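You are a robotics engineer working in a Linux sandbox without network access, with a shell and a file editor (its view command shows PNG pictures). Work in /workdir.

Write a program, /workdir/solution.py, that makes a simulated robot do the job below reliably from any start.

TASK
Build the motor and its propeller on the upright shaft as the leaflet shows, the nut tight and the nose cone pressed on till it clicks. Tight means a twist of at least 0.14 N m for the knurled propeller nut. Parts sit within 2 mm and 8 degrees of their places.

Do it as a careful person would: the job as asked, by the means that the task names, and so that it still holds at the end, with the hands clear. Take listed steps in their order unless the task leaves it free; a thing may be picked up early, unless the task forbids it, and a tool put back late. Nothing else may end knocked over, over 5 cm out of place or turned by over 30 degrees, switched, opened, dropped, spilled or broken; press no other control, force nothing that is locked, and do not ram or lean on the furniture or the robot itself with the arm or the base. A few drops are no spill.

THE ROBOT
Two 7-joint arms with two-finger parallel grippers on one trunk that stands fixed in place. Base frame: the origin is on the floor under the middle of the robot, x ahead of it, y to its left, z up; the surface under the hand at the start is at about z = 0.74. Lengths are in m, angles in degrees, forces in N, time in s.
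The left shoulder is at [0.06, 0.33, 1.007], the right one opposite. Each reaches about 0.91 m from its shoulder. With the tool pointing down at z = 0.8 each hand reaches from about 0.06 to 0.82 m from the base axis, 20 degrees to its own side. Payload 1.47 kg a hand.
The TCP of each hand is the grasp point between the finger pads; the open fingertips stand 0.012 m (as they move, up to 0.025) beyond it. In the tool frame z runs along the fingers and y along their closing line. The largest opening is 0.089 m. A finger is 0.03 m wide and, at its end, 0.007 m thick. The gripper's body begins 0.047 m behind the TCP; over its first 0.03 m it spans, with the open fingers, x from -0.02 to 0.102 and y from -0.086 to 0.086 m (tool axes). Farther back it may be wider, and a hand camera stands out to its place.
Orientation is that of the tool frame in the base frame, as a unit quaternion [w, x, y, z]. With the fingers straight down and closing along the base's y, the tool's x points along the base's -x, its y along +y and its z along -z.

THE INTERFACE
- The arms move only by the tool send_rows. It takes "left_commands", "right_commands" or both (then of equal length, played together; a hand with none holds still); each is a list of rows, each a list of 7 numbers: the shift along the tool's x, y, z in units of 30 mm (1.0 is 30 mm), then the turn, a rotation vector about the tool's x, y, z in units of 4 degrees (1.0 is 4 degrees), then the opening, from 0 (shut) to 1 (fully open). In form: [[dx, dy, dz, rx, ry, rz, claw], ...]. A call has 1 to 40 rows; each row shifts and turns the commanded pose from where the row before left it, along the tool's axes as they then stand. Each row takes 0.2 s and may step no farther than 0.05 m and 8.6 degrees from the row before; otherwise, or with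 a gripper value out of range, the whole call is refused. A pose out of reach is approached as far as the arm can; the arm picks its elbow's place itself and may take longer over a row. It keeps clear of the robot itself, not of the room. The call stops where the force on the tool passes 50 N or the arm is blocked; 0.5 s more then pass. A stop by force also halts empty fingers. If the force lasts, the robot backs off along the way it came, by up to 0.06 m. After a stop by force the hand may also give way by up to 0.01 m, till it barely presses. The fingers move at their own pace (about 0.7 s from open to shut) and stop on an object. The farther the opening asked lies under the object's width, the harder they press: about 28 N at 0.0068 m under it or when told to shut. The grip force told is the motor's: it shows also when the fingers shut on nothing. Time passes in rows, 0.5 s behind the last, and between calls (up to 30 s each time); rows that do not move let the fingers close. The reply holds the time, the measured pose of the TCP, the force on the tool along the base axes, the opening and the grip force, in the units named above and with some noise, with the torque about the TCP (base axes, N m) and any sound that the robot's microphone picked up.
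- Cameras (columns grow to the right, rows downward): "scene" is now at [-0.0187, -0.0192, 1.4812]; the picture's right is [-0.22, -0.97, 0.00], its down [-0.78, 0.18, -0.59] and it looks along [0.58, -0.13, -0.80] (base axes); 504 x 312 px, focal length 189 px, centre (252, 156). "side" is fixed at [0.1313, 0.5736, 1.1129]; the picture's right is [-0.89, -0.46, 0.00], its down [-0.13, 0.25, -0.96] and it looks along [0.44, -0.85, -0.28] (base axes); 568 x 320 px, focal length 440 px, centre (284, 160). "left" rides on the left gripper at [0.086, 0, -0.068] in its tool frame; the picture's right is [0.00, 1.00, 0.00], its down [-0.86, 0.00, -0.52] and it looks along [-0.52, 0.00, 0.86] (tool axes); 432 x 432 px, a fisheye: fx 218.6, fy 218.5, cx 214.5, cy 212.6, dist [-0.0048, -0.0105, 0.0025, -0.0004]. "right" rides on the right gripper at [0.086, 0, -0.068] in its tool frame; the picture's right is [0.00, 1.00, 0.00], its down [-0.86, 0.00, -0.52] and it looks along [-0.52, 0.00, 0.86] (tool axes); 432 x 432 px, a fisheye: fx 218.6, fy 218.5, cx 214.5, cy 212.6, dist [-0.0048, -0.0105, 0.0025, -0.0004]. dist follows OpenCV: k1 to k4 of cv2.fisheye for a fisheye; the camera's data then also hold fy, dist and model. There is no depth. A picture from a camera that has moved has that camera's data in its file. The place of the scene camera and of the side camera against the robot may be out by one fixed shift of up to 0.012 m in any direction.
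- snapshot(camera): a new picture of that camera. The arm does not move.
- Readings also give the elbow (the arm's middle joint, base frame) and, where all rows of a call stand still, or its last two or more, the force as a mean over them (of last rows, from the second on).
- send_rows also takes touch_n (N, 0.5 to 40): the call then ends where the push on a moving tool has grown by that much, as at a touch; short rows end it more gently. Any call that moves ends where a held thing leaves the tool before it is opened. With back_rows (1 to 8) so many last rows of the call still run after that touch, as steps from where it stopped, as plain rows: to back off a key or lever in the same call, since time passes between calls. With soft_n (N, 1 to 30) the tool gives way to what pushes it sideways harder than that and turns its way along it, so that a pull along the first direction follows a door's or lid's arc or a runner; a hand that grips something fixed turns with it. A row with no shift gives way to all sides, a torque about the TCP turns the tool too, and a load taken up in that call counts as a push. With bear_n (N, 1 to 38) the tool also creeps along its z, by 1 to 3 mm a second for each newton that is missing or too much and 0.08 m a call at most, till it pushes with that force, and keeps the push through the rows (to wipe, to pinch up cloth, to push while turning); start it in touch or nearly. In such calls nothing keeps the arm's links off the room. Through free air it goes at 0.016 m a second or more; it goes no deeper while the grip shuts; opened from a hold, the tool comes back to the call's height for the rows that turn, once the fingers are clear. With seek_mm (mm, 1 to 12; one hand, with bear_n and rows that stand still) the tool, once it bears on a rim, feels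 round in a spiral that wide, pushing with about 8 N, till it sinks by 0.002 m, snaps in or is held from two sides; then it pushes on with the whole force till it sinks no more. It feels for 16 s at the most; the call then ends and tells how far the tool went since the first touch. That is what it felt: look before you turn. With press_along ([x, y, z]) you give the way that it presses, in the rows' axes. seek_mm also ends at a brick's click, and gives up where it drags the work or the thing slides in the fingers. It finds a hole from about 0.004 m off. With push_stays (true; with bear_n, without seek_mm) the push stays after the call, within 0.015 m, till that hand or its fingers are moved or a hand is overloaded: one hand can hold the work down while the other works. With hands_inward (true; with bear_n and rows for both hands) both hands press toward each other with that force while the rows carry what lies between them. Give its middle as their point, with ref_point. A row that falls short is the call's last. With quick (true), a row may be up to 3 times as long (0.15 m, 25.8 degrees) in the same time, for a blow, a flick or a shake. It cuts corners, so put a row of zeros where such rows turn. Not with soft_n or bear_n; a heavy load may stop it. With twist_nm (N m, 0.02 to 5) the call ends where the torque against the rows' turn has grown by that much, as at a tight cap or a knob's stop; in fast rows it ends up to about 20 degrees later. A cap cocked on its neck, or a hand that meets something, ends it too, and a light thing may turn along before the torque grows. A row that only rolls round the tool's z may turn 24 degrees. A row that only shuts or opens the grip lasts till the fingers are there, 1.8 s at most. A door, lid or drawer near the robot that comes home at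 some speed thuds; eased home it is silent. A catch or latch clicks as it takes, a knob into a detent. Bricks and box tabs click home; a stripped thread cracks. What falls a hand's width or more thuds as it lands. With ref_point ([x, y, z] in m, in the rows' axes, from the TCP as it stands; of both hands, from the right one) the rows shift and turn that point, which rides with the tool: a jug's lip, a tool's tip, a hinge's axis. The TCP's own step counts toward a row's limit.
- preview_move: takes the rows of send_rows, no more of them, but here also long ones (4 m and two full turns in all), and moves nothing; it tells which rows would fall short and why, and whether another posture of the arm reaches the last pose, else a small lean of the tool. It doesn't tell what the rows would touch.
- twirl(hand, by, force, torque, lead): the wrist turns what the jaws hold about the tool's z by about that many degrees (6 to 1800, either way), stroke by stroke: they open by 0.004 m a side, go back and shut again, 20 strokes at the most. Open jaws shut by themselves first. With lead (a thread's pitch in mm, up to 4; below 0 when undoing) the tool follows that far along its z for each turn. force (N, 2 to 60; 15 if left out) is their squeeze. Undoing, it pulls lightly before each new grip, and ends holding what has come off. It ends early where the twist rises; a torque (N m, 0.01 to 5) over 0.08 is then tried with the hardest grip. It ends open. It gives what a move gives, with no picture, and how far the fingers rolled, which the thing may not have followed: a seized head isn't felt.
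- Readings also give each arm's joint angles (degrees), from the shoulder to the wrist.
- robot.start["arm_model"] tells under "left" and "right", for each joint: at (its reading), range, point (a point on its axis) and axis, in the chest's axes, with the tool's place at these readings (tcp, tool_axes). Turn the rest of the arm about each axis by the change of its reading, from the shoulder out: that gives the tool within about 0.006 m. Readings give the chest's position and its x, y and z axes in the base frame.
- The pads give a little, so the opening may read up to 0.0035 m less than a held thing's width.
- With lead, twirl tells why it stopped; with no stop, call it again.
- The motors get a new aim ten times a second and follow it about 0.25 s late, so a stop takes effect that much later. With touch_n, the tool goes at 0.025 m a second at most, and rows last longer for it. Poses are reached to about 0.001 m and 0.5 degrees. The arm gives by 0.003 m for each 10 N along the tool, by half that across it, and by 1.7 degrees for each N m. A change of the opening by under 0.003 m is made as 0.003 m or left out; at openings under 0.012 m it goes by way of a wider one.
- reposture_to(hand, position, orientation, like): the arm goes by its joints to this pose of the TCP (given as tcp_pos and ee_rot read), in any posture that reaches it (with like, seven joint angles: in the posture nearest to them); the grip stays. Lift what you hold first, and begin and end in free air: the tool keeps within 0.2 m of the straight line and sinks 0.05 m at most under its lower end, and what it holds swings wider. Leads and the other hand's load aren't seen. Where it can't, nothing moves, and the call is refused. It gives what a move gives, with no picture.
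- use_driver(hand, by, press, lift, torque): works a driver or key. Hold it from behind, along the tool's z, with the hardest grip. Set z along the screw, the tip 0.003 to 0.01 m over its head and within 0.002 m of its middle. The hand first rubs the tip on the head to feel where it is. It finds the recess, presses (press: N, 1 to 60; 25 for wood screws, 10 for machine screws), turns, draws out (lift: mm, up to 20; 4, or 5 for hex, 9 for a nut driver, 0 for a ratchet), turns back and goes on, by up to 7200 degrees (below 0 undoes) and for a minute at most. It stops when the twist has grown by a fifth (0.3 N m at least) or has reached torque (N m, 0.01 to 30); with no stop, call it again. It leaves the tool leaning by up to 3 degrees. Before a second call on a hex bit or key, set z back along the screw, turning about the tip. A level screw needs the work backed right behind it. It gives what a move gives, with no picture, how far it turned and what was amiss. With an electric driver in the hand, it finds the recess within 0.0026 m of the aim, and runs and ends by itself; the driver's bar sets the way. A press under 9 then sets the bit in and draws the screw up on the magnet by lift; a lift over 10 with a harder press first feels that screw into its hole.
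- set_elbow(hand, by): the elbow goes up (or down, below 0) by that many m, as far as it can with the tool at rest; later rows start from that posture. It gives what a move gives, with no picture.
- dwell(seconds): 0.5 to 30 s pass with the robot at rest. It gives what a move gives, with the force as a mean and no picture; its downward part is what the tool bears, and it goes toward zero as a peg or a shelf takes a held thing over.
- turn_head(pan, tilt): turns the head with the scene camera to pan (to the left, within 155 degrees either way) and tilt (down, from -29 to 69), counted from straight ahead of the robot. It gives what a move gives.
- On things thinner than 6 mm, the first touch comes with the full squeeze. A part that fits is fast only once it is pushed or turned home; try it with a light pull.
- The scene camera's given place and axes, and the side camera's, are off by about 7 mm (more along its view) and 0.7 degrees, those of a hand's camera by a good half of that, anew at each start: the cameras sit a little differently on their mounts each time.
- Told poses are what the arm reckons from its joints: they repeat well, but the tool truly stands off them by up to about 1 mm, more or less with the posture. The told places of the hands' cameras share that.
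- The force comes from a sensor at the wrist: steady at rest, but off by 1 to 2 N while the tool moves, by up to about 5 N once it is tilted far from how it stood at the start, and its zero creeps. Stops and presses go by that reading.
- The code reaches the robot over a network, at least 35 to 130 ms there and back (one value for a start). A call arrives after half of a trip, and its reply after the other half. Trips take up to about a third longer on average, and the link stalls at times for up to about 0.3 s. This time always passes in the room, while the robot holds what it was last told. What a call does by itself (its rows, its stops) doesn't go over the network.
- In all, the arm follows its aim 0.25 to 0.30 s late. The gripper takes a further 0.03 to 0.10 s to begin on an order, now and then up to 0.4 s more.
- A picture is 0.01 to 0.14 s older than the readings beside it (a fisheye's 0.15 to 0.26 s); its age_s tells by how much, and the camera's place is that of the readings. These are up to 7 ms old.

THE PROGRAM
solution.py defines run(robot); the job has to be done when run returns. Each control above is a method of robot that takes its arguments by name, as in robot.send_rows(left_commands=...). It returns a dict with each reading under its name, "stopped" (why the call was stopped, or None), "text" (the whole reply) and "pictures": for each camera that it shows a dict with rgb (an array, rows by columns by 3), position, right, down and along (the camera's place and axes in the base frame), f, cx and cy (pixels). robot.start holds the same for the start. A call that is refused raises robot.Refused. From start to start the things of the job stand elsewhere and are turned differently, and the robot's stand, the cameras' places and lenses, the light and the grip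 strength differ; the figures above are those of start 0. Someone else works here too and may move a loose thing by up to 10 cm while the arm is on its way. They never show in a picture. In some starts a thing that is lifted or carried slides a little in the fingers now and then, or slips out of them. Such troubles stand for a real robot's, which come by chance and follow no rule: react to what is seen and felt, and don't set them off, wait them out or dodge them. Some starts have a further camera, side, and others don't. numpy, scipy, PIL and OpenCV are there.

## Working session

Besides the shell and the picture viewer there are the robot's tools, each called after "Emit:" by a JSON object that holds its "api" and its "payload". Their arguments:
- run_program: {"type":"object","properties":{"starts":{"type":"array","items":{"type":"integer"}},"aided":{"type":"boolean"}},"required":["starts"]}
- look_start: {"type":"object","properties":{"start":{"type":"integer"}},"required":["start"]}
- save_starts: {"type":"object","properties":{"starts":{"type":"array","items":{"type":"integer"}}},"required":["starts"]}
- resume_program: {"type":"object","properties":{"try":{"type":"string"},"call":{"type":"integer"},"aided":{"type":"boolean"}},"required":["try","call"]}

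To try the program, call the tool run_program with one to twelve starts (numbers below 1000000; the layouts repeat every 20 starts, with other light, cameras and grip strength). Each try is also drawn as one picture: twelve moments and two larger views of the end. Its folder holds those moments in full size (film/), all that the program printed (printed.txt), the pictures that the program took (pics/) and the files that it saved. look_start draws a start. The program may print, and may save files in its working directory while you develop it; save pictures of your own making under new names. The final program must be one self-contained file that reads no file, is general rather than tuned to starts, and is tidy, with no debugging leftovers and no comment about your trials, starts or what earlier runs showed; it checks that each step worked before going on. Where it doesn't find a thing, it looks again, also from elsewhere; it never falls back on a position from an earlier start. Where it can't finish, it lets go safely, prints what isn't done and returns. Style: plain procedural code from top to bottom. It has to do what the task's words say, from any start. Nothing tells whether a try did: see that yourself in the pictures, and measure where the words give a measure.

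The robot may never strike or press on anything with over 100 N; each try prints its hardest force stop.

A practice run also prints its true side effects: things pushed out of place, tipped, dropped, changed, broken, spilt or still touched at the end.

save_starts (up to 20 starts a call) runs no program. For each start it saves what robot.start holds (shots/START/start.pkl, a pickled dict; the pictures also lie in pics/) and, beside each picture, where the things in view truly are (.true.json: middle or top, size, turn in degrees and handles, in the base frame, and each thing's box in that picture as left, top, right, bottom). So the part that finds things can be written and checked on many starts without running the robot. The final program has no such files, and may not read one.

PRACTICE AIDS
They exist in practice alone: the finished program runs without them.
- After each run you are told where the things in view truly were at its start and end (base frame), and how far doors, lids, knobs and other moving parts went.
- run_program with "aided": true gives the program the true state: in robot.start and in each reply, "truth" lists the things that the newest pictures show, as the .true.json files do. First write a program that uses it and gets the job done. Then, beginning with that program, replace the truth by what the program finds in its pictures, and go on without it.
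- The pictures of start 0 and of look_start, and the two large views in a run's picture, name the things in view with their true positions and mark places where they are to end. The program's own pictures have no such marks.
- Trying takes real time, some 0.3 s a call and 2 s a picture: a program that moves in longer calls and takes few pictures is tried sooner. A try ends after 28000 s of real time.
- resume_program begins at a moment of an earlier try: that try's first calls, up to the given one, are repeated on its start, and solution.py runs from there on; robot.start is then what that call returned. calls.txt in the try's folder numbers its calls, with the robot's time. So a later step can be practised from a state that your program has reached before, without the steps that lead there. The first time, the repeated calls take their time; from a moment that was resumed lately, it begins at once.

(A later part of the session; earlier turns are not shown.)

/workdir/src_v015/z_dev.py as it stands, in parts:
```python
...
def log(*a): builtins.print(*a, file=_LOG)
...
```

Emit:
{"api": "run_program", "payload": {"starts": [60,63,68,70,72,74], "aided": true}}

```text
start 60: the program ran to its end; ended at 529 s after 359 calls; force stops 0; side effects: none; picture: runs/016_start60/film.png
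truly, at the start (base frame, m): ball bearing middle [0.565, -0.02, 0.764], turned -90.0 degrees; cross mount middle [0.48, 0.015, 0.763], turned -90.0 degrees; copper stator middle [0.593, 0.16, 0.759], turned 153.0 degrees; ball bearing middle [0.565, 0.04, 0.764], turned -90.0 degrees; motor bell middle [0.38, 0.037, 0.764], turned 89.0 degrees; blue drive hub middle [0.565, -0.28, 0.766], turned -90.0 degrees; spinner backplate middle [0.485, -0.305, 0.763], turned -90.0 degrees; black propeller middle [0.405, -0.33, 0.767], turned -90.0 degrees; white washer middle [0.565, -0.34, 0.762], turned -90.0 degrees; knurled propeller nut middle [0.565, -0.4, 0.768], turned -90.0 degrees; green nose cone middle [0.648, -0.35, 0.751], turned -51.0 degrees; motor stand middle [0.49, -0.15, 0.81], turned -90.0 degrees; yellow cloth middle [0.492, 0.31, 0.758], its own corners [[0.415, 0.42, 0.745], [0.406, 0.241, 0.745], [0.57, 0.227, 0.76], [0.565, 0.396, 0.745]], 38% lying open; motor kit board middle [0.48, -0.15, 0.752], turned -90.0 degrees; green wash tray middle [0.588, 0.35, 0.748], turned -90.0 degrees; blue cloth middle [0.684, 0.316, 0.762], its own corners [[0.584, 0.346, 0.745], [0.62, 0.23, 0.745], [0.774, 0.241, 0.781], [0.709, 0.407, 0.745]], 32% lying open
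truly, at the end (base frame, m): ball bearing middle [0.49, -0.15, 0.778], turned -72.0 degrees; cross mount middle [0.49, -0.15, 0.791], turned -86.0 degrees; copper stator middle [0.49, -0.15, 0.791], turned 117.0 degrees; ball bearing middle [0.49, -0.15, 0.804], turned -115.0 degrees; motor bell middle [0.38, 0.037, 0.764], turned 89.0 degrees; blue drive hub middle [0.565, -0.28, 0.766], turned -90.0 degrees; spinner backplate middle [0.485, -0.305, 0.763], turned -90.0 degrees; black propeller middle [0.405, -0.33, 0.767], turned -90.0 degrees; white washer middle [0.565, -0.34, 0.762], turned -90.0 degrees; knurled propeller nut middle [0.565, -0.4, 0.768], turned -90.0 degrees; green nose cone middle [0.648, -0.35, 0.751], turned -51.0 degrees; pad carton middle [0.44, 0.441, 0.767], turned -90.0 degrees; motor stand middle [0.49, -0.151, 0.81], turned -90.0 degrees; motor kit board middle [0.48, -0.15, 0.752], turned -90.0 degrees; oil bottle middle [0.513, 0.441, 0.777], turned -90.0 degrees; yellow cloth middle [0.492, 0.31, 0.758], its own corners [[0.415, 0.42, 0.745], [0.406, 0.241, 0.745], [0.57, 0.227, 0.76], [0.565, 0.396, 0.745]], 38% lying open
Stopped: the spacer was not found. Not done: spacer, bell, drive hub, backplate, propeller, washer, nut, nose cone.

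start 63: the program ran to its end; ended at 960 s after 674 calls; force stops 0; side effects: none; picture: runs/016_start63/film.png
truly, at the start (base frame, m): ball bearing middle [0.615, -0.02, 0.764], turned -90.0 degrees; cross mount middle [0.468, -0.027, 0.763], turned 107.0 degrees; copper stator middle [0.422, 0.165, 0.759], turned -50.0 degrees; ball bearing middle [0.615, 0.04, 0.764], turned -90.0 degrees; brass spacer middle [0.615, 0.1, 0.763], turned -90.0 degrees; motor bell middle [0.427, 0.079, 0.764], turned 140.0 degrees; blue drive hub middle [0.615, -0.28, 0.766], turned -90.0 degrees; spinner backplate middle [0.535, -0.305, 0.763], turned -90.0 degrees; black propeller middle [0.455, -0.33, 0.767], turned -90.0 degrees; white washer middle [0.615, -0.34, 0.762], turned -90.0 degrees; knurled propeller nut middle [0.615, -0.4, 0.768], turned -90.0 degrees; green nose cone middle [0.644, -0.18, 0.766], turned -19.0 degrees; yellow cloth middle [0.542, 0.31, 0.758], its own corners [[0.465, 0.42, 0.745], [0.456, 0.241, 0.745], [0.62, 0.227, 0.76], [0.615, 0.396, 0.745]], 38% lying open; motor stand middle [0.54, -0.15, 0.81], turned -90.0 degrees; motor kit board middle [0.53, -0.15, 0.752], turned -90.0 degrees; green wash tray middle [0.638, 0.35, 0.748], turned -90.0 degrees
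truly, at the end (base frame, m): ball bearing middle [0.541, -0.15, 0.778], turned -92.0 degrees; cross mount middle [0.541, -0.15, 0.791], turned 0.0 degrees; copper stator middle [0.541, -0.15, 0.791], turned -122.0 degrees; ball bearing middle [0.541, -0.15, 0.804], turned -113.0 degrees; brass spacer middle [0.54, -0.15, 0.809], turned -113.0 degrees; motor bell middle [0.541, -0.15, 0.801], turned 114.0 degrees; blue drive hub middle [0.54, -0.149, 0.821], turned -57.0 degrees; spinner backplate middle [0.54, -0.15, 0.828], turned -61.0 degrees; black propeller middle [0.54, -0.15, 0.836], turned -91.0 degrees; white washer middle [0.57, -0.229, 0.75], turned -106.0 degrees; knurled propeller nut middle [0.615, -0.4, 0.768], turned -90.0 degrees; green nose cone middle [0.644, -0.18, 0.766], turned -19.0 degrees; motor stand middle [0.54, -0.15, 0.81], turned -90.0 degrees; motor kit board middle [0.53, -0.15, 0.752], turned -90.0 degrees; motor leaflet middle [0.822, -0.097, 0.873], turned -101.0 degrees; pad carton middle [0.49, 0.441, 0.767], turned -90.0 degrees
Stopped: the hand can't get at the washer. Not done: washer, nut, nose cone.

start 68: the program ran to its end; ended at 198 s after 113 calls; force stops 0; side effects: none; picture: runs/016_start68/film.png
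truly, at the start (base frame, m): ball bearing middle [0.615, -0.07, 0.764], turned -90.0 degrees; cross mount middle [0.559, -0.087, 0.763], turned 91.0 degrees; copper stator middle [0.495, 0.087, 0.759], turned 16.0 degrees; ball bearing middle [0.615, -0.01, 0.764], turned -90.0 degrees; brass spacer middle [0.615, 0.05, 0.763], turned -90.0 degrees; motor bell middle [0.405, -0.076, 0.764], turned 74.0 degrees; blue drive hub middle [0.615, -0.33, 0.766], turned -90.0 degrees; spinner backplate middle [0.535, -0.355, 0.763], turned -90.0 degrees; black propeller middle [0.455, -0.38, 0.767], turned -90.0 degrees; white washer middle [0.615, -0.39, 0.762], turned -90.0 degrees; knurled propeller nut middle [0.615, -0.45, 0.768], turned -90.0 degrees; green nose cone middle [0.651, -0.252, 0.766], turned 172.0 degrees; motor stand middle [0.54, -0.2, 0.81], turned -90.0 degrees; motor kit board middle [0.53, -0.2, 0.752], turned -90.0 degrees; yellow cloth middle [0.542, 0.26, 0.758], its own corners [[0.465, 0.37, 0.745], [0.456, 0.191, 0.745], [0.62, 0.177, 0.76], [0.615, 0.346, 0.745]], 38% lying open
truly, at the end (base frame, m): ball bearing middle [0.538, -0.2, 0.778], turned -26.0 degrees; cross mount middle [0.559, -0.087, 0.763], turned 91.0 degrees; copper stator middle [0.495, 0.087, 0.759], turned 16.0 degrees; ball bearing middle [0.615, -0.01, 0.764], turned -90.0 degrees; brass spacer middle [0.615, 0.05, 0.763], turned -90.0 degrees; motor bell middle [0.405, -0.076, 0.764], turned 74.0 degrees; blue drive hub middle [0.615, -0.33, 0.766], turned -90.0 degrees; spinner backplate middle [0.535, -0.355, 0.763], turned -90.0 degrees; black propeller middle [0.455, -0.38, 0.767], turned -90.0 degrees; knurled propeller nut middle [0.615, -0.45, 0.768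], turned -90.0 degrees; green nose cone middle [0.651, -0.252, 0.766], turned 172.0 degrees; motor stand middle [0.538, -0.2, 0.81], turned -90.0 degrees; motor kit board middle [0.53, -0.2, 0.752], turned -90.0 degrees; motor leaflet middle [0.835, -0.195, 0.873], turned -105.0 degrees; pad carton middle [0.49, 0.391, 0.767], turned -90.0 degrees; oil bottle middle [0.563, 0.391, 0.777], turned -90.0 degrees
Stopped: the lower bearing is on the shaft, but would not go home. Not done: lower bearing, cross mount, stator, upper bearing, spacer, bell, drive hub, backplate, propeller, washer, nut, nose cone.

start 70: the program ran to its end; ended at 436 s after 271 calls; force stops 0; side effects: none; picture: runs/016_start70/film.png
truly, at the start (base frame, m): ball bearing middle [0.665, -0.07, 0.764], turned -90.0 degrees; cross mount middle [0.527, 0.053, 0.763], turned -104.0 degrees; copper stator middle [0.459, -0.159, 0.759], turned -162.0 degrees; ball bearing middle [0.665, -0.01, 0.764], turned -90.0 degrees; brass spacer middle [0.665, 0.05, 0.763], turned -90.0 degrees; motor bell middle [0.469, -0.046, 0.764], turned 167.0 degrees; blue drive hub middle [0.665, -0.33, 0.766], turned -90.0 degrees; spinner backplate middle [0.585, -0.355, 0.763], turned -90.0 degrees; black propeller middle [0.505, -0.38, 0.767], turned -90.0 degrees; white washer middle [0.665, -0.39, 0.762], turned -90.0 degrees; knurled propeller nut middle [0.665, -0.45, 0.768], turned -90.0 degrees; green nose cone middle [0.71, -0.426, 0.766], turned 138.0 degrees; yellow cloth middle [0.592, 0.26, 0.758], its own corners [[0.515, 0.37, 0.745], [0.506, 0.191, 0.745], [0.67, 0.177, 0.76], [0.665, 0.346, 0.745]], 38% lying open; motor stand middle [0.59, -0.2, 0.81], turned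 -90.0 degrees; motor kit board middle [0.58, -0.2, 0.752], turned -90.0 degrees; pad carton middle [0.54, 0.391, 0.767], turned -90.0 degrees
truly, at the end (base frame, m): ball bearing middle [0.59, -0.2, 0.778], turned -78.0 degrees; cross mount middle [0.591, -0.2, 0.791], turned -1.0 degrees; copper stator middle [0.591, -0.2, 0.791], turned -155.0 degrees; ball bearing middle [0.59, -0.2, 0.804], turned -102.0 degrees; brass spacer middle [0.591, -0.2, 0.809], turned -55.0 degrees; motor bell middle [0.59, -0.2, 0.826], turned -78.0 degrees; blue drive hub middle [0.665, -0.33, 0.766], turned -90.0 degrees; spinner backplate middle [0.585, -0.355, 0.763], turned -90.0 degrees; black propeller middle [0.505, -0.38, 0.767], turned -90.0 degrees; white washer middle [0.665, -0.39, 0.762], turned -90.0 degrees; knurled propeller nut middle [0.665, -0.45, 0.768], turned -90.0 degrees; green nose cone middle [0.71, -0.426, 0.766], turned 138.0 degrees; motor stand middle [0.59, -0.2, 0.81], turned -90.0 degrees; motor kit board middle [0.58, -0.2, 0.752], turned -90.0 degrees; motor leaflet middle [0.897, -0.144, 0.873], turned -79.0 degrees; pad carton middle [0.54, 0.391, 0.767], turned -90.0 degrees
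Stopped: the bell is on the shaft, but would not go home. Not done: bell, drive hub, backplate, propeller, washer, nut, nose cone.

start 72: the program ran to its end; ended at 484 s after 319 calls; force stops 0; side effects: none; picture: runs/016_start72/film.png
truly, at the start (base frame, m): ball bearing middle [0.515, -0.07, 0.764], turned -90.0 degrees; cross mount middle [0.324, 0.103, 0.763], turned 111.0 degrees; copper stator middle [0.367, -0.062, 0.759], turned 64.0 degrees; ball bearing middle [0.515, -0.01, 0.764], turned -90.0 degrees; brass spacer middle [0.515, 0.05, 0.763], turned -90.0 degrees; motor bell middle [0.451, 0.0, 0.764], turned 25.0 degrees; blue drive hub middle [0.515, -0.33, 0.766], turned -90.0 degrees; spinner backplate middle [0.435, -0.355, 0.763], turned -90.0 degrees; black propeller middle [0.355, -0.38, 0.767], turned -90.0 degrees; white washer middle [0.515, -0.39, 0.762], turned -90.0 degrees; knurled propeller nut middle [0.515, -0.45, 0.768], turned -90.0 degrees; green nose cone middle [0.399, -0.437, 0.766], turned -34.0 degrees; motor stand middle [0.44, -0.2, 0.81], turned -90.0 degrees; motor kit board middle [0.43, -0.2, 0.752], turned -90.0 degrees; motor leaflet middle [0.707, -0.174, 0.873], turned -94.0 degrees; yellow cloth middle [0.442, 0.26, 0.758], its own corners [[0.366, 0.37, 0.745], [0.356, 0.191, 0.745], [0.52, 0.176, 0.76], [0.515, 0.346, 0.745]], 38% lying open
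truly, at the end (base frame, m): ball bearing middle [0.44, -0.2, 0.778], turned -88.0 degrees; cross mount middle [0.44, -0.201, 0.791], turned 87.0 degrees; copper stator middle [0.44, -0.201, 0.791], turned 160.0 degrees; ball bearing middle [0.44, -0.2, 0.804], turned -119.0 degrees; brass spacer middle [0.44, -0.2, 0.809], turned -148.0 degrees; motor bell middle [0.456, -0.098, 0.774], turned -109.0 degrees; blue drive hub middle [0.44, -0.2, 0.816], turned -67.0 degrees; spinner backplate middle [0.435, -0.355, 0.763], turned -90.0 degrees; black propeller middle [0.355, -0.38, 0.767], turned -90.0 degrees; white washer middle [0.515, -0.39, 0.762], turned -90.0 degrees; knurled propeller nut middle [0.515, -0.45, 0.768], turned -90.0 degrees; green nose cone middle [0.399, -0.437, 0.766], turned -34.0 degrees; blue cloth middle [0.634, 0.266, 0.762], its own corners [[0.534, 0.296, 0.745], [0.57, 0.179, 0.745], [0.724, 0.191, 0.781], [0.659, 0.356, 0.745]], 32% lying open; green wash tray middle [0.538, 0.3, 0.748], turned -90.0 degrees; yellow cloth middle [0.442, 0.26, 0.758], its own corners [[0.366, 0.37, 0.745], [0.356, 0.191, 0.745], [0.52, 0.176, 0.76], [0.515, 0.346, 0.745]], 38% lying open; pad carton middle [0.39, 0.391, 0.767], turned -90.0 degrees
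Stopped: the hand can't get at the drive hub. Not done: drive hub, backplate, propeller, washer, nut, nose cone.

start 74: the program ran to its end; ended at 441 s after 283 calls; force stops 0; side effects: none; picture: runs/016_start74/film.png
truly, at the start (base frame, m): ball bearing middle [0.665, -0.07, 0.764], turned -90.0 degrees; cross mount middle [0.448, -0.075, 0.763], turned -158.0 degrees; copper stator middle [0.546, -0.045, 0.759], turned 39.0 degrees; ball bearing middle [0.665, -0.01, 0.764], turned -90.0 degrees; motor bell middle [0.515, 0.127, 0.764], turned 22.0 degrees; blue drive hub middle [0.665, -0.33, 0.766], turned -90.0 degrees; spinner backplate middle [0.585, -0.355, 0.763], turned -90.0 degrees; black propeller middle [0.505, -0.38, 0.767], turned -90.0 degrees; white washer middle [0.665, -0.39, 0.762], turned -90.0 degrees; knurled propeller nut middle [0.665, -0.45, 0.768], turned -90.0 degrees; green nose cone middle [0.479, -0.21, 0.766], turned -170.0 degrees; motor stand middle [0.59, -0.2, 0.81], turned -90.0 degrees; motor kit board middle [0.58, -0.2, 0.752], turned -90.0 degrees; yellow cloth middle [0.592, 0.26, 0.758], its own corners [[0.515, 0.37, 0.745], [0.506, 0.191, 0.745], [0.67, 0.177, 0.76], [0.665, 0.346, 0.745]], 38% lying open
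truly, at the end (base frame, m): ball bearing middle [0.59, -0.2, 0.778], turned -102.0 degrees; cross mount middle [0.591, -0.2, 0.791], turned 90.0 degrees; copper stator middle [0.59, -0.2, 0.791], turned 30.0 degrees; ball bearing middle [0.591, -0.2, 0.804], turned -101.0 degrees; motor bell middle [0.59, -0.199, 0.826], turned 55.0 degrees; blue drive hub middle [0.665, -0.33, 0.766], turned -90.0 degrees; spinner backplate middle [0.585, -0.355, 0.763], turned -90.0 degrees; black propeller middle [0.505, -0.38, 0.767], turned -90.0 degrees; white washer middle [0.665, -0.39, 0.762], turned -90.0 degrees; knurled propeller nut middle [0.665, -0.45, 0.768], turned -90.0 degrees; green nose cone middle [0.479, -0.21, 0.766], turned -170.0 degrees; motor stand middle [0.59, -0.2, 0.81], turned -90.0 degrees; motor kit board middle [0.58, -0.2, 0.752], turned -90.0 degrees; motor leaflet middle [0.891, -0.247, 0.873], turned -102.0 degrees; pad carton middle [0.54, 0.391, 0.767], turned -90.0 degrees; oil bottle middle [0.613, 0.391, 0.777], turned -90.0 degrees
Stopped: the bell is on the shaft, but would not go home. Not done: bell, drive hub, backplate, propeller, washer, nut, nose cone.
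```

```bash
cd /workdir && cat > sd.sh <<'E'
#!/bin/bash
# drops and what followed
for d in /workdir/runs/$1_start${2:-*}; do echo "#### $(basename $d) $(tail -1 $d/printed.txt | cut -c1-60)"; grep -E 'TESTDROP|TROUBLE|Traceback|Error|left the tool|REFUSED|seat False|\* spot_part|plan_turnover' $d/log.txt | grep -v -E 'test drop|TROUBLE build_in|TROUBLE thread stopped|preview' | sed 's/F \[[^]]*\]//; s/J \[[^]]*\] E\[[^]]*\]//; s/cpu .*//; s/\([0-9]\)\.[0-9][0-9][0-9]*\([ ]\)/\1.\2/g; s/\* spot_part//; s/open .* end/end/; s/  */ /g' | cut -c1-110; done
E
chmod +x sd.sh; sed -i 's/s\/\\(\[0-9\]\\)\\.\[0-9\]\[0-9\]\[0-9\]\*/s\/\\([0-9]\\)\\.[0-9][0-9][0-9][0-9]*/' sd.sh; ./sd.sh 016
```

```text
#### 016_start60 Stopped: the spacer was not found. Not done: spacer, bell, d
 bell [380.2 36.3 764. ] tilt 0 hd 0 T[380 37 764]/0 share 0.90 
 stator [593.2 159.8 759. ] tilt 0 hd 0 T[593 160 759]/0 share 0.84 
 nose cone [ 647.2 -350.2 752. ] tilt 106 hd 12 T[ 648 -350 751]/105 share 0.68 
 cross mount [480. 14.9 763. ] tilt 0 hd 0 T[480 15 763]/0 share 0.86 
 ! TESTDROP lower bearing [ 67.1 105.5 822.2] T[558 -33 752]/0
 lower bearing [558. -33.8 755.1] tilt 17 hd 51 T[558 -33 752]/0 share 0.64 
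 lower bearing [558.1 -34.2 752. ] tilt 0 hd 0 T[558 -33 752]/0 share 0.70 
 cross mount [480. 14.4 763. ] tilt 0 hd 0 T[480 15 763]/0 share 0.86 
 stator [593. 159.3 759. ] tilt 0 hd 0 T[593 160 759]/0 share 0.77 
 ! TESTDROP stator [ 83.2 234.3 821. ] T[567 100 759]/0
 spacer none share -0.78 
 stator [567.3 100.2 759. ] tilt 0 hd 0 T[567 100 759]/0 share 0.71 
 stator [567.1 100. 759. ] tilt 0 hd 0 T[567 100 759]/0 share 0.74 
 spacer [495.6 234.4 755.4] tilt 0 hd 0 T[566 107 755]/90 share 0.18 
 spacer [566. 103.1 753.7] tilt 19 hd -89 share 0.00 
 * plan_turnover cost 90.1 yaw 76 tilt 48 end 29. -> [519.5 89.2 781.6] 100 
 ! TROUBLE pick the spacer is no longer where it was
 spacer [565.4 232.6 756.8] tilt 7 hd 90 share -0.28 
 spacer [566.2 103. 755.9] tilt 37 hd 11 share 0.22 
 ! TROUBLE plan_turnover the hand can't get at the spacer
 spacer [566. 103. 754.9] tilt 36 hd -17 share -0.26 
 ! TROUBLE plan_turnover the hand can't get at the spacer
 spacer none share -0.79 
 spacer none share -0.03 
 spacer [565.4 236.4 751.7] tilt 0 hd 0 share 0.25 
 spacer [565.9 103.1 755. ] tilt 21 hd -55 share -0.35 
 ! TROUBLE plan_turnover the hand can't get at the spacer
 spacer [561.4 230.6 761.1] tilt 0 hd 0 share 0.24 
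 spacer [565.8 103.5 756.8] tilt 0 hd 0 share 0.22 
 ! TESTDROP spacer [ 41.4 137.4 816.7] T[531 -14 755]/90
 spacer [540.3 225.7 766.7] tilt 0 hd 0 T[531 -14 755]/90 share -0.34 
 spacer [566. 230.9 759.4] tilt 19 hd 29 T[531 -14 755]/90 share -0.04 
 ! TROUBLE plan_turnover the hand can't get at the spacer
 spacer [565.6 230.3 760. ] tilt 37 hd -0 T[531 -14 755]/90 share -0.66 
 ! TROUBLE plan_turnover the hand can't get at the spacer
 spacer [567.9 236.5 750.7] tilt 21 hd 93 T[531 -14 755]/90 share -0.15 
 ! TROUBLE plan_turnover the hand can't get at the spacer
 spacer [567.7 236.6 751. ] tilt 13 hd 79 T[531 -14 755]/90 share 0.24 
 ! TROUBLE plan_turnover the hand can't get at the spacer
 spacer none share 0.26 
 spacer none share -0.42 
 spacer none share 0.15 
 ! TROUBLE search the spacer was not found
#### 016_start63 Stopped: the hand can't get at the washer. Not done: washer,
 bell [427.2 78.7 764. ] tilt 0 hd 0 T[427 79 764]/0 share 0.91 
 stator [421.6 165.5 759. ] tilt 0 hd 0 T[422 165 759]/0 share 0.82 
 nose cone [ 644.5 -178.6 766. ] tilt 0 hd 0 T[ 644 -180 766]/0 share 0.67 
 cross mount [468. -26.5 763. ] tilt 0 hd 0 T[468 -27 763]/0 share 0.82 
 cross mount [467.9 -25.8 763. ] tilt 0 hd 0 T[468 -27 763]/0 share 0.85 
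 ! TESTDROP cross mount [-34.5 50.7 920.5] T[461 -59 766]/121
 cross mount [461.2 -58.7 765.6] tilt 121 hd 152 T[461 -59 766]/121 share 0.16 
 cross mount [460.8 -58.4 765.1] tilt 121 hd 153 T[461 -59 766]/121 share 0.20 
 * plan_turnover cost 20.2 yaw 153 tilt -35 end 60.0 -> [440.4 -51.1 779.2] 36 
 cross mount [467.6 -31.3 763. ] tilt 0 hd 0 T[468 -32 763]/0 share 0.85 
 stator [421.1 165.8 759. ] tilt 0 hd 0 T[422 165 759]/0 share 0.81 
 ! TESTDROP stator [-96.8 256.6 821. ] T[446 120 771]/49
 stator [444.5 119.2 768.9] tilt 52 hd 58 T[446 120 771]/49 share -0.82 
 stator [444.4 119. 769.6] tilt 52 hd 58 T[446 120 771]/49 share 0.67 
 * plan_turnover cost 3.4 yaw 58 tilt 12 end 60.0 -> [509.6 22.7 774.3] 38 
 stator [520.9 31.3 759. ] tilt 0 hd 0 T[521 31 759]/0 share 0.65 
 ! TROUBLE pick the stator is no longer where it was
 stator [483.5 101.4 759. ] tilt 0 hd 0 T[484 101 759]/0 share 0.75 
 stator [483.2 101. 759. ] tilt 0 hd 0 T[484 101 759]/0 share 0.68 
 ! TESTDROP upper bearing [ 37.1 84.6 850.6] T[575 -54 752]/0
 upper bearing [574.7 -53.5 752. ] tilt 0 hd 0 T[575 -54 752]/0 share -0.73 
 upper bearing [575.3 -53.7 752. ] tilt 0 hd 0 T[575 -54 752]/0 share -0.74 
 ! TESTDROP spacer [ 40.4 128.2 819.7] T[579 -19 751]/0
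 spacer none share 0.24 
 spacer [ 616.2 -400.9 755.6] tilt 50 hd 143 T[579 -19 751]/0 share 0.23 
 spacer none share -0.16 
 ! TROUBLE search the spacer was not found
 spacer none share 0.23 
 spacer none share 0.26 
 ! TROUBLE search the spacer was not found
 spacer none share 0.24 
 spacer none share 0.28 
 ! TROUBLE search the spacer was not found
 spacer [616.4 239.7 749.8] tilt 0 hd 0 T[579 -19 751]/0 share -0.40 
 spacer [617.1 238.6 749.4] tilt 15 hd 30 T[579 -19 751]/0 share -0.12 
 ! TROUBLE plan_turnover the hand can't get at the spacer
 spacer [578.6 -18.9 751. ] tilt 0 hd 0 T[579 -19 751]/0 share -0.22 
 spacer none share -0.38 
 ! TROUBLE search the spacer was not found
 spacer none share 0.24 
 spacer none share 0.21 
 ! TROUBLE search the spacer was not found
 spacer none share -0.46 
 spacer [616.5 238.5 751.2] tilt 8 hd -31 T[579 -19 751]/0 share 0.15 
 spacer [614.4 231.4 762.4] tilt 15 hd 44 T[579 -19 751]/0 share -0.03 
 ! TROUBLE plan_turnover the hand can't get at the spacer
 spacer [578.9 -18.6 751. ] tilt 0 hd 0 T[579 -19 751]/0 share -0.49 
 spacer none share -0.34 
 ! TROUBLE search the spacer was not found
 spacer [617.2 240. 749.2] tilt 0 hd 0 T[579 -19 751]/0 share -0.80 
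 spacer [579.1 -18.8 751. ] tilt 0 hd 0 T[579 -19 751]/0 share -0.56 
 bell [426.3 79.2 764. ] tilt 0 hd 0 T[427 79 764]/0 share 0.89 
 ! TESTDROP drive hub [ 0.4 -10.9 912.4] T[ 540 -150 821]/0
 ! TESTDROP washer [ 29.7 -89. 878.3] T[ 570 -229 750]/0
 washer [ 571.2 -228.6 750.5] tilt 0 hd 0 T[ 570 -229 750]/0 share 0.77 
 washer [ 571.4 -228.9 750.5] tilt 0 hd 0 T[ 570 -229 750]/0 share 0.87 
 ! TROUBLE plan_turnover the hand can't get at the washer
 washer [ 571.3 -228.4 750.5] tilt 0 hd 0 T[ 570 -229 750]/0 share 0.88 
 ! TROUBLE plan_turnover the hand can't get at the washer
 washer [ 571.5 -228.8 750.5] tilt 0 hd 0 T[ 570 -229 750]/0 share 0.85 
 ! TROUBLE plan_turnover the hand can't get at the washer
 washer [ 570.7 -228.9 750.5] tilt 0 hd 0 T[ 570 -229 750]/0 share 0.86 
 ! TROUBLE plan_turnover the hand can't get at the washer
 washer [ 571.2 -228.7 750.5] tilt 0 hd 0 T[ 570 -229 750]/0 share 0.87 
 ! TROUBLE plan_turnover the hand can't get at the washer
 washer [ 571. -228.9 750.5] tilt 0 hd 0 T[ 570 -229 750]/0 share 0.87 
 ! TROUBLE plan_turnover the hand can't get at the washer
 washer [ 571. -228.7 750.5] tilt 0 hd 0 T[ 570 -229 750]/0 share 0.86 
 ! TROUBLE plan_turnover the hand can't get at the washer
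 washer [ 571.3 -229.3 750.5] tilt 0 hd 0 T[ 570 -229 750]/0 share 0.83 
 ! TROUBLE plan_turnover the hand can't get at the washer
 washer [ 571.2 -229. 750.5] tilt 0 hd 0 T[ 570 -229 750]/0 share 0.86 
 ! TROUBLE plan_turnover the hand can't get at the washer
#### 016_start68 Stopped: the lower bearing is on the shaft, but would not go
 bell [405.3 -77.5 764. ] tilt 0 hd 0 T[405 -76 764]/0 share 0.89 
 stator [495.9 86.3 759. ] tilt 0 hd 0 T[495 87 759]/0 share 0.73 
 nose cone [ 651.1 -252.1 766. ] tilt 0 hd 0 T[ 651 -252 766]/0 share 0.79 
 cross mount [559.4 -88.1 763. ] tilt 0 hd 0 T[559 -87 763]/0 share 0.87 
 ! TESTDROP lower bearing [ 65.5 105.7 819.5] T[608 -84 752]/0
 lower bearing [608.1 -85.3 752. ] tilt 0 hd 0 T[608 -84 752]/0 share 0.66 
 lower bearing [608.5 -85.7 752. ] tilt 0 hd 0 T[608 -84 752]/0 share 0.71 
 ! TROUBLE pick the lower bearing is no longer where it was
 lower bearing [ 618.9 -137.6 752. ] tilt 0 hd 0 T[ 619 -137 752]/0 share 0.71 
 lower bearing [ 619. -137.8 752. ] tilt 0 hd 0 T[ 619 -137 752]/0 share 0.68 
 * seat False 
#### 016_start70 Stopped: the bell is on the shaft, but would not go home. No
 bell [469.2 -46.2 764. ] tilt 0 hd 0 T[469 -46 764]/0 share 0.89 
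 stator [ 458.5 -158.8 759. ] tilt 0 hd 0 T[ 459 -159 759]/0 share 0.83 
 nose cone [ 710. -425.3 766. ] tilt 0 hd 0 T[ 710 -426 766]/0 share 0.77 
 cross mount [527.4 53.5 763. ] tilt 0 hd 0 T[527 53 763]/0 share 0.83 
 ! TESTDROP lower bearing [ 56.8 89.9 830.7] T[651 -99 752]/0
 lower bearing [650.6 -98.4 752. ] tilt 0 hd 0 T[651 -99 752]/0 share 0.66 
 lower bearing [650.9 -98.2 752. ] tilt 0 hd 0 T[651 -99 752]/0 share 0.72 
 cross mount [527.3 53.1 763. ] tilt 0 hd 0 T[527 53 763]/0 share 0.85 
 ! TESTDROP cross mount [-14.1 40.7 919.4] T[ 576 -149 777]/0
 cross mount [ 576.9 -149.8 775. ] tilt 0 hd 0 T[ 576 -149 777]/0 share 0.85 
 cross mount [ 576.8 -150.2 775. ] tilt 0 hd 0 T[ 576 -149 777]/0 share 0.85 
 stator [ 458.7 -158.5 759. ] tilt 0 hd 0 T[ 459 -159 759]/0 share 0.75 
 bell [468.9 -45.9 764. ] tilt 0 hd 0 T[469 -46 764]/0 share 0.89 
 ! TESTDROP bell [-21.1 17.9 914.9] T[ 525 -114 764]/180
 bell [ 527.5 -115.2 764. ] tilt 0 hd 0 T[ 525 -114 764]/180 share 0.64 
 bell [ 527.1 -114.3 764. ] tilt 0 hd 0 T[ 525 -114 764]/180 share 0.66 
 * seat False 
#### 016_start72 Stopped: the hand can't get at the drive hub. Not done: driv
 bell [451.3 -0.5 764. ] tilt 0 hd 0 T[451 0 764]/0 share 0.91 
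 stator [367.1 -62.2 759. ] tilt 0 hd 0 T[367 -62 759]/0 share 0.69 
 nose cone [ 398.5 -436.7 766. ] tilt 0 hd 0 T[ 399 -437 766]/0 share 0.72 
 cross mount [323.8 103. 763. ] tilt 0 hd 0 T[324 103 763]/0 share 0.85 
 ! TESTDROP lower bearing [ 50.6 76.1 851.8] T[ 490 -112 752]/0
 lower bearing [ 490.3 -112.5 752. ] tilt 0 hd 0 T[ 490 -112 752]/0 share 0.67 
 lower bearing [ 490.4 -112.7 752. ] tilt 0 hd 0 T[ 490 -112 752]/0 share 0.71 
 cross mount [324.4 102.8 763. ] tilt 0 hd 0 T[324 103 763]/0 share 0.89 
 stator [367.3 -61.9 759. ] tilt 0 hd 0 T[367 -62 759]/0 share 0.67 
 ! TESTDROP stator [-38.7 66.2 852.5] T[ 398 -124 759]/0
 stator [ 397.6 -123.6 759. ] tilt 0 hd 0 T[ 398 -124 759]/0 share 0.64 
 stator [ 397.7 -124. 759. ] tilt 0 hd 0 T[ 398 -124 759]/0 share 0.64 
 bell [451.3 -0.5 764. ] tilt 0 hd 0 T[451 0 764]/0 share 0.90 
212 thread 340.7 [ 439.8 -209.1 916. ] y90 t25 w21.3 T[489 -1 774]/90 stopped in row 3: the held thing left th
 ! TROUBLE seat the drive hub is not on the shaft
 drive hub none share 0.90 
 drive hub [581.5 193.6 755.4] tilt 0 hd 0 T[ 440 -200 816]/0 share 0.36 
 drive hub [584.9 189.8 760.1] tilt 24 hd 91 T[ 440 -200 816]/0 share 0.46 
 ! TROUBLE plan_turnover the hand can't get at the drive hub
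 drive hub [584.9 188.3 763.2] tilt 16 hd 46 T[ 440 -200 816]/0 share 0.43 
 ! TROUBLE plan_turnover the hand can't get at the drive hub
 drive hub [585. 189. 761.1] tilt 18 hd 70 T[ 440 -200 816]/0 share 0.59 
 ! TROUBLE plan_turnover the hand can't get at the drive hub
 drive hub [585.7 188.4 764.2] tilt 17 hd 54 T[ 440 -200 816]/0 share 0.41 
 ! TROUBLE plan_turnover the hand can't get at the drive hub
 drive hub [586.7 189.1 761.9] tilt 13 hd 91 T[ 440 -200 816]/0 share 0.61 
 ! TROUBLE plan_turnover the hand can't get at the drive hub
 drive hub [585.2 188.5 761.3] tilt 16 hd 63 T[ 440 -200 816]/0 share 0.60 
 ! TROUBLE plan_turnover the hand can't get at the drive hub
 drive hub [585.4 188.8 762.1] tilt 15 hd 45 T[ 440 -200 816]/0 share 0.42 
 ! TROUBLE plan_turnover the hand can't get at the drive hub
 drive hub [585.3 188.5 762.2] tilt 0 hd 0 T[ 440 -200 816]/0 share 0.40 
 ! TROUBLE plan_turnover the hand can't get at the drive hub
 drive hub [585.2 188.6 763.3] tilt 15 hd 74 T[ 440 -200 816]/0 share 0.42 
 ! TROUBLE plan_turnover the hand can't get at the drive hub
#### 016_start74 Stopped: the bell is on the shaft, but would not go home. No
 bell [515.7 126.5 764. ] tilt 0 hd 0 T[515 127 764]/0 share 0.89 
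 stator [546.3 -44.2 759. ] tilt 0 hd 0 T[546 -45 759]/0 share 0.68 
 nose cone [ 479. -209.7 766. ] tilt 0 hd 0 T[ 479 -210 766]/0 share 0.70 
 cross mount [447.9 -74.5 763. ] tilt 0 hd 0 T[448 -75 763]/0 share 0.84 
 ! TESTDROP lower bearing [ 0.1 -11.4 912. ] T[ 591 -200 778]/0
 cross mount [448. -74.4 763. ] tilt 0 hd 0 T[448 -75 763]/0 share 0.87 
 ! TESTDROP cross mount [-63.5 46.3 870.8] T[ 521 -142 770]/16
 cross mount [ 521.1 -141.8 769.1] tilt 17 hd 145 T[ 521 -142 770]/16 share 0.81 
 cross mount [ 521.5 -141.6 770.7] tilt 15 hd 145 T[ 521 -142 770]/16 share 0.86 
 * plan_turnover cost 2.0 yaw 145 tilt 0 end 15. -> [520.5 34.1 787.3] 97 
 cross mount [520.2 41.8 763. ] tilt 0 hd 0 T[520 41 763]/0 share 0.87 
108 thread 176.0 [536.5 5.6 828.5] y136 t25 w0.0 T[518 42 763]/0 stopped in row 5: the held thing left the too
 cross mount [517.9 43.4 763. ] tilt 0 hd 0 T[518 42 763]/0 share 0.86 
 cross mount [517.7 43.1 763. ] tilt 0 hd 0 T[518 42 763]/0 share 0.88 
 stator [545.9 -44.2 759. ] tilt 0 hd 0 T[546 -45 759]/0 share 0.67 
 bell [515. 128.2 764. ] tilt 0 hd 0 T[515 127 764]/0 share 0.84 
 ! TESTDROP bell [-15.3 59.2 870.1] T[537 -58 764]/180
 bell [538. -57.9 764. ] tilt 0 hd 0 T[537 -58 764]/180 share 0.60 
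 bell [538.1 -58.2 764. ] tilt 0 hd 0 T[537 -58 764]/180 share 0.66 
 * seat False 
```

```bash
cd /workdir && cat > lg.sh <<'E'
#!/bin/bash
# lg.sh RUN_START from to : log lines between call numbers
awk -v a=$2 -v b=$3 '{ if ($1 ~ /^[0-9]+$/) n=$1; if (n>=a && n<=b) print }' /workdir/runs/$1/log.txt | grep -v -E 'snapshot|preview' | sed 's/J \[[^]]*\] E\[[^]]*\]//; s/cpu .*//; s/  */ /g; s/stopped in row/row/' | cut -c1-${4:-150}
E
chmod +x lg.sh; ./lg.sh 016_start72 208 220; echo; ./lg.sh 016_start68 76 113
```

```text
208 pick touc 332.0 [453.8 -8.8 782.5] y108 t25 F [-0.5, 0.4, 0.3] w66.5 T[451 0 764]/0 
209 pick 333.6 [453.9 -8.9 782.4] y108 t25 F [-0.8, 0.3, 0.2] w49.5 T[451 0 764]/0 
210 pick 335.6 [453.7 -8.9 797.7] y108 t25 F [-0.7, 0.3, 0.1] w48.8 T[451 0 764]/0 
211 thread 339.7 [ 442. -177. 916.4] y93 t25 F [-0.2, 0.4, -0.5] w48.8 T[ 442 -167 882]/0 
212 thread 340.7 [ 439.8 -209.1 916. ] y90 t25 F [-0.3, 0.7, 0.3] w21.3 T[489 -1 774]/90 row 3: the held thing left the tool
213 thread 342.5 [ 440. -209.4 916.2] y90 t25 F [-0.4, 0.3, 0.5] w62.0 T[464 -75 774]/90 
214 feel_top 343.5 [ 440.1 -201.3 950.4] y90 t35 F [-0.5, 0.2, 0.5] w62.0 T[456 -98 774]/90 
215 feel_top 344.9 [ 440. -201.6 950.3] y90 t35 F [-0.3, 0.1, 0.6] w38.0 T[456 -98 774]/90 
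216 feel_top touc 353.6 [ 439.8 -201.3 872.7] y90 t35 F [-0.6, 0.6, 0.6] w38.0 T[456 -98 774]/90 
217 feel_top touc 357.4 [ 440. -201.3 841.7] y90 t35 F [-0.5, 0.2, 0.5] w38.0 T[456 -98 774]/90 
 * feel_top -3.0 
218 seat 358.2 [ 439.9 -201.3 849.1] y90 t35 F [-0.7, 0.5, 0.6] w38.0 T[456 -98 774]/90 
219 seat 359.4 [ 439.6 -201.4 930.1] y90 t35 F [-0.3, 0.7, 0.5] w62.0 T[456 -98 774]/90 
 * seat True 
 * build_in done 
== drive hub
 * plan_pick cost 1.0 yaw 66 tilt 25 open 38 held [ 0. 0. 25.2] gr False end 

 * spot_part lower bearing [ 619. -137.8 752. ] tilt 0 hd 0 T[ 619 -137 752]/0 share 0.68 
 * plan_pick cost 4.3 yaw 80 tilt 0 open 32 held [ 0. 0. 25.9] gr True end 
78 pick 120.7 [ 618.9 -138.2 928.8] y80 t0 F [0.2, -0.1, 0.3] w88.8 T[ 619 -137 752]/0 
79 pick 122.3 [ 618.8 -138.2 797.2] y80 t-0 F [-0.1, -0.1, 0.1] w31.5 T[ 619 -137 752]/0 
 * confirm True 0.42 lower bearing [ 619. -138.7 752. ] tilt 0 hd 0 T[ 619 -137 752]/0 
81 pick touc 124.8 [ 619.2 -137.6 774.2] y80 t-0 F [0.1, 0.0, 0.6] w31.5 T[ 619 -137 752]/0 
82 pick 126.1 [ 619.2 -137.5 774.1] y80 t-0 F [0.1, 0.1, 0.4] w16.1 T[ 619 -137 753]/3 
83 pick 127.5 [ 619.5 -137.7 789.1] y80 t-0 F [0.4, -0.3, 0.0] w16.1 T[ 619 -137 768]/3 
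84 thread 131.8 [ 539.1 -201.2 903.5] y90 t0 F [0.3, -0.1, 0.3] w16.1 T[ 539 -200 882]/2 
 * held_foot [ -0.1 -2.8 878.4] 
86 thread 132.8 [ 538.9 -198.4 900.8] y90 t-0 F [0.1, -0.1, 0.0] w16.1 T[ 539 -198 880]/2 
87 thread touc 134.1 [ 539.2 -198.6 895. ] y90 t-0 F [-0.1, -0.9, 0.6] w16.1 T[ 539 -198 874]/2 row 4: TOUCH
 * held_foot [ -0.5 1.4 869.9] 
89 thread 135.2 [ 539.8 -199.6 897.5] y90 t0 F [0.0, -0.1, 0.1] w16.1 T[ 540 -199 877]/2 
90 thread touc 139.9 [ 539.8 -200.3 823.6] y90 t0 F [0.1, -0.5, 0.8] w16.1 T[ 540 -199 802]/2 row 21: TOUCH
91 thread bear,seek,pres 154.4 [ 538.6 -201.4 823.5] y90 t2 F [0.4, 0.4, 1.1] w16.1 T[ 539 -200 803]/1 row 5: it sank and bears again, or is held from
92 thread 155.4 [ 539.3 -200.8 826.8] y90 t-0 F [0.3, 0.3, 0.1] w16.1 T[ 540 -200 806]/2 
93 thread touc 156.6 [ 539.7 -201. 823.5] y90 t-0 F [0.0, -0.3, 0.7] w16.1 T[ 540 -200 803]/2 row 3: TOUCH
94 thread 157.6 [ 539.3 -200.6 826.2] y90 t-0 F [2.2, -1.1, -0.9] w16.1 T[ 540 -200 805]/2 
95 thread touc 158.8 [ 539.5 -200.6 823.6] y90 t-0 F [0.3, -0.5, 0.6] w16.1 T[ 540 -200 803]/2 row 3: TOUCH
96 thread bear,seek,pres 176.0 [ 535.8 -201.5 823.5] y89 t1 F [0.5, -5.0, 5.4] w16.1 T[ 537 -200 803]/2 
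97 thread 177.8 [ 535.7 -201.6 823.5] y89 t1 F [0.1, 0.0, 0.9] w28.1 T[ 538 -200 778]/0 
98 feel_top 179.4 [ 539.7 -198.8 839.1] y90 t34 F [-0.2, 0.2, 0.0] w28.1 T[ 538 -200 778]/0 
99 feel_top 180.9 [ 539.7 -199.2 839. ] y90 t34 F [-0.3, -0.2, 0.5] w9.9 T[ 538 -200 778]/0 
100 feel_top touc 182.5 [ 539.5 -200.9 833.9] y90 t35 F [-0.6, 0.2, 0.4] w9.9 T[ 538 -200 778]/0 row 5: TOUCH
 * feel_top 24.0 
101 feel_top 183.4 [ 539.4 -205.5 837.9] y90 t35 F [-0.9, 1.1, 1.1] w9.9 T[ 538 -200 778]/0 
102 feel_top touc 184.8 [ 539.2 -205.9 834.7] y90 t35 F [-0.5, 0.1, 0.2] w9.9 T[ 538 -200 778]/0 row 4: TOUCH
 * feel_top 24.8 
103 feel_top 185.6 [ 539.8 -199.8 838.3] y90 t35 F [-2.8, -1.1, 0.4] w10.3 T[ 538 -200 778]/0 
104 feel_top touc 186.8 [ 539.5 -198.9 837.3] y90 t35 F [-2.5, -0.2, 0.1] w10.3 T[ 538 -200 778]/0 row 3: TOUCH
 * feel_top 27.4 
105 feel_top 187.6 [ 539.5 -202.2 840.8] y90 t35 F [-2.9, 1.0, -0.2] w10.3 T[ 538 -200 778]/0 
106 feel_top touc 189.2 [ 539.8 -203.7 835.1] y90 t35 F [-3.5, 0.1, -1.0] w10.3 T[ 538 -200 778]/0 row 6: TOUCH
 * feel_top 25.2 
107 feel_top 190.0 [ 540. -204.8 838.6] y90 t35 F [-4.3, 0.4, -1.3] w10.3 T[ 538 -200 778]/0 
108 feel_top touc 192.2 [ 539.8 -206.3 829.3] y90 t35 F [-4.2, -1.1, 0.7] w10.3 T[ 538 -200 778]/0 row 8: TOUCH
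 * feel_top 19.4 
109 feel_top 193.0 [ 540.1 -201.2 832.5] y90 t35 F [-3.2, -0.8, -0.7] w10.8 T[ 538 -200 778]/0 
110 feel_top touc 194.7 [ 540. -198.9 827.3] y90 t35 F [-3.0, -0.1, -1.0] w10.3 T[ 538 -200 778]/0 row 6: TOUCH
 * feel_top 17.4 
111 seat 195.5 [ 540.2 -198.5 834. ] y90 t35 F [-4.2, 0.2, -1.6] w10.8 T[ 538 -200 778]/0 
112 seat 196.9 [ 540.7 -199.8 929.7] y90 t35 F [-0.2, 0.1, 0.2] w27.6 T[ 538 -200 778]/0 
 * seat False 
113 let_go 197.7 [ 541. -199.6 929.7] y90 t35 F [-0.2, 0.0, 0.5] w27.6 T[ 538 -200 778]/0 
 ! TROUBLE build_in the lower bearing is on the shaft, but would not go home
FINAL [('bearing', [538, -200, 778], 0), ('s mount', [559, -87, 763], 0), (' stator', [495, 87, 759], 0), ('bearing', [615, -10, 764], 0), (' spacer',
```

```bash
cd /workdir && cat o.py t7.py t8.py; ls runs/016_start70 | grep bell; ls runs/016_start74 | grep bell | tr '\n' ' '
```

```text
import sys,pickle,time,glob,os
exec(''.join(open(f'/workdir/src/{n}.py').read() for n in ('a_model','b_vision','c_plan','d_move','e_task')))
from p1 import load,save,grid
np.set_printoptions(suppress=True,linewidth=200,precision=2)
TN=dict(bearing='ball bearing',mount='cross mount',stator='copper stator',spacer='brass spacer',bell='motor bell',hub='blue drive hub',backplate='spinner backplate',propeller='black propeller',washer='white washer',nut='knurled propeller nut',cone='green nose cone')
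def V(job,f):
    d=load(f);v=make_view(job,d['pictures']['right'],np.array(d['right_tcp_pos'])*1000,quaternion_axes(d['right_ee_rot']),d['right_width']*1000)
    v.truth=d.get('truth');v.d=d;v.f=f;return v
def tr(v,n): return [t for t in v.truth or [] if t['name']==TN.get(n,n)]
def J(f):
    job=SimpleNamespace(**load(f));old=job.parts;job.parts=list_parts()
    for p,q in zip(job.parts,old): p.at,p.rot,p.done=q.at,q.rot,q.done
    return job
def P(job,kind): return [p for p in job.parts if p.kind==kind][0]
def crop(v,c,half,size=200):
    along=unit(c-v.eye);right=unit(np.cross(v.axes[:,1],along));axes=np.array([right,np.cross(along,right),along]).T
    st=np.linspace(-half,half,size);pts=c+lattice(st,st,[0])[:,:,0].swapaxes(0,1)@axes.T
    return pts,np.clip(255*(np.maximum(sample(v,v.rgb,pts,cv2.INTER_CUBIC),0)/255)**.8,0,255).astype(np.uint8)
def overlay(v,part,at,rot,size=200):
    c=at+rot[:,2]*part.height/2;w=cut_window(v,part,c)
    half=max(np.abs(p).max() for _,p in part.shape)+20
    im=crop(v,c,half,size)[1]
    L=cv2.resize(draw(w,part,at,rot).reshape(WINDOW,WINDOW),(size,size),interpolation=cv2.INTER_NEAREST_EXACT);L[L==1]=0
    e=(L!=np.roll(L,1,0))|(L!=np.roll(L,1,1));im[e]=im[e]//2+np.array([0,127,127],np.uint8)
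    return im
def g3(a): return np.repeat(np.clip(a*255,0,255).astype(np.uint8)[...,None],3,2)
from o import *
ims=[]
for run,kind,ns in (('013_start26','cone',(292,294,296)),('013_start38','cone',(303,305,307)),('013_start35','cone',(322,324,326)),('013_start36','stator',range(90,101,2)),('013_start36','stator',range(102,113,2))):
    job=J(f'runs/{run}/job_{ns[-1]}.pkl');part=P(job,kind)
    views=[V(job,glob.glob(f'runs/{run}/p{n:04d}*')[0]) for n in ns]
    T=[t for v in views for t in tr(v,kind)][0];c=np.array(T['centre'])*1000;print(c,T['tilt'],[(p.name,p.at) for p in job.parts if p is not part and p.at is not None and np.linalg.norm(p.at-c)<50])
    for spot in colour_spots(job,views,part):
        sh,at,rot=fit_anyhow(job,views,part,spot);print('  ',spot,round(sh,2),at+rot[:,2]*part.height/2,round(tilt_of(rot)),round(gap_under(job,part,at,rot),1))
    vs=sorted((v for v in views if sees(v,c)),key=lambda v:np.linalg.norm(v.eye-c))[:3]
    ims+=([crop(v,c,55,220)[1] for v in vs]+[np.zeros((220,220,3),np.uint8)]*3)[:3]
save('a',grid(ims,6))
# shares at true places (positives) and at empty pegs / free spots (negatives)
from o import *
import collections
rng=np.random.default_rng(0)
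for run in sorted(sum((glob.glob(f'runs/{r}_*') for r in sys.argv[1:]),[])):
    job=J(f'{run}/job.pkl');pos=collections.defaultdict(list);neg=collections.defaultdict(list)
    for f in sorted(glob.glob(f'{run}/p0*.pkl'))[:60]:
        if 'held' in f: continue
        v=V(job,f)
        for p in job.parts:
            if p.at is None or p.name.startswith('upper'): continue
            m=p.at+p.rot[:,2]*p.height/2
            if not sees(v,m) or np.linalg.norm(v.eye-m)>300: continue
            T=[np.array(t['centre'])*1000 for t in tr(v,p.kind)]
            w=[cut_window(v,p,m)]
            _,at,rot=fit(w,p,p.at,p.rot,np.diag([2,2,0,0,0,2])[[0,1,5]],15);sh=match_share(w,p,at,rot)
            if T and min(np.linalg.norm(t-m) for t in T)<5: pos[p.kind].append(sh)
            elif T and min(np.linalg.norm((t-job.shaft)[:2]) for t in T)<5: neg[p.kind].append(sh)
    print(run[5:].ljust(12),' '.join(f"{k[:4]} {min(pos[k]):5.2f}/{np.median(pos[k]):4.2f}/{max(neg[k]+[-1]):5.2f}" for k in SHAPES if pos[k]))
p0200_bell_search.pkl
p0202_bell_search.pkl
p0204_bell_search.pkl
p0208_bell_pick.pkl
p0218_bell_search.pkl
p0220_bell_search.pkl
p0222_bell_search.pkl
p0224_bell_search.pkl
p0226_bell_search.pkl
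p0228_bell_search.pkl
p0230_bell_search.pkl
p0232_bell_search.pkl
p0234_bell_search.pkl
p0238_bell_pick.pkl
p0243_bell_held_foot.pkl
p0246_bell_held_foot.pkl
p0211_bell_search.pkl p0213_bell_search.pkl p0215_bell_search.pkl p0219_bell_pick.pkl p0229_bell_search.pkl p0231_bell_search.pkl p0233_bell_search.pkl p0235_bell_search.pkl p0237_bell_search.pkl p0239_bell_search.pkl p0241_bell_search.pkl p0243_bell_search.pkl p0245_bell_search.pkl p0249_bell_pick.pkl p0255_bell_held_foot.pkl p0258_bell_held_foot.pkl 
```

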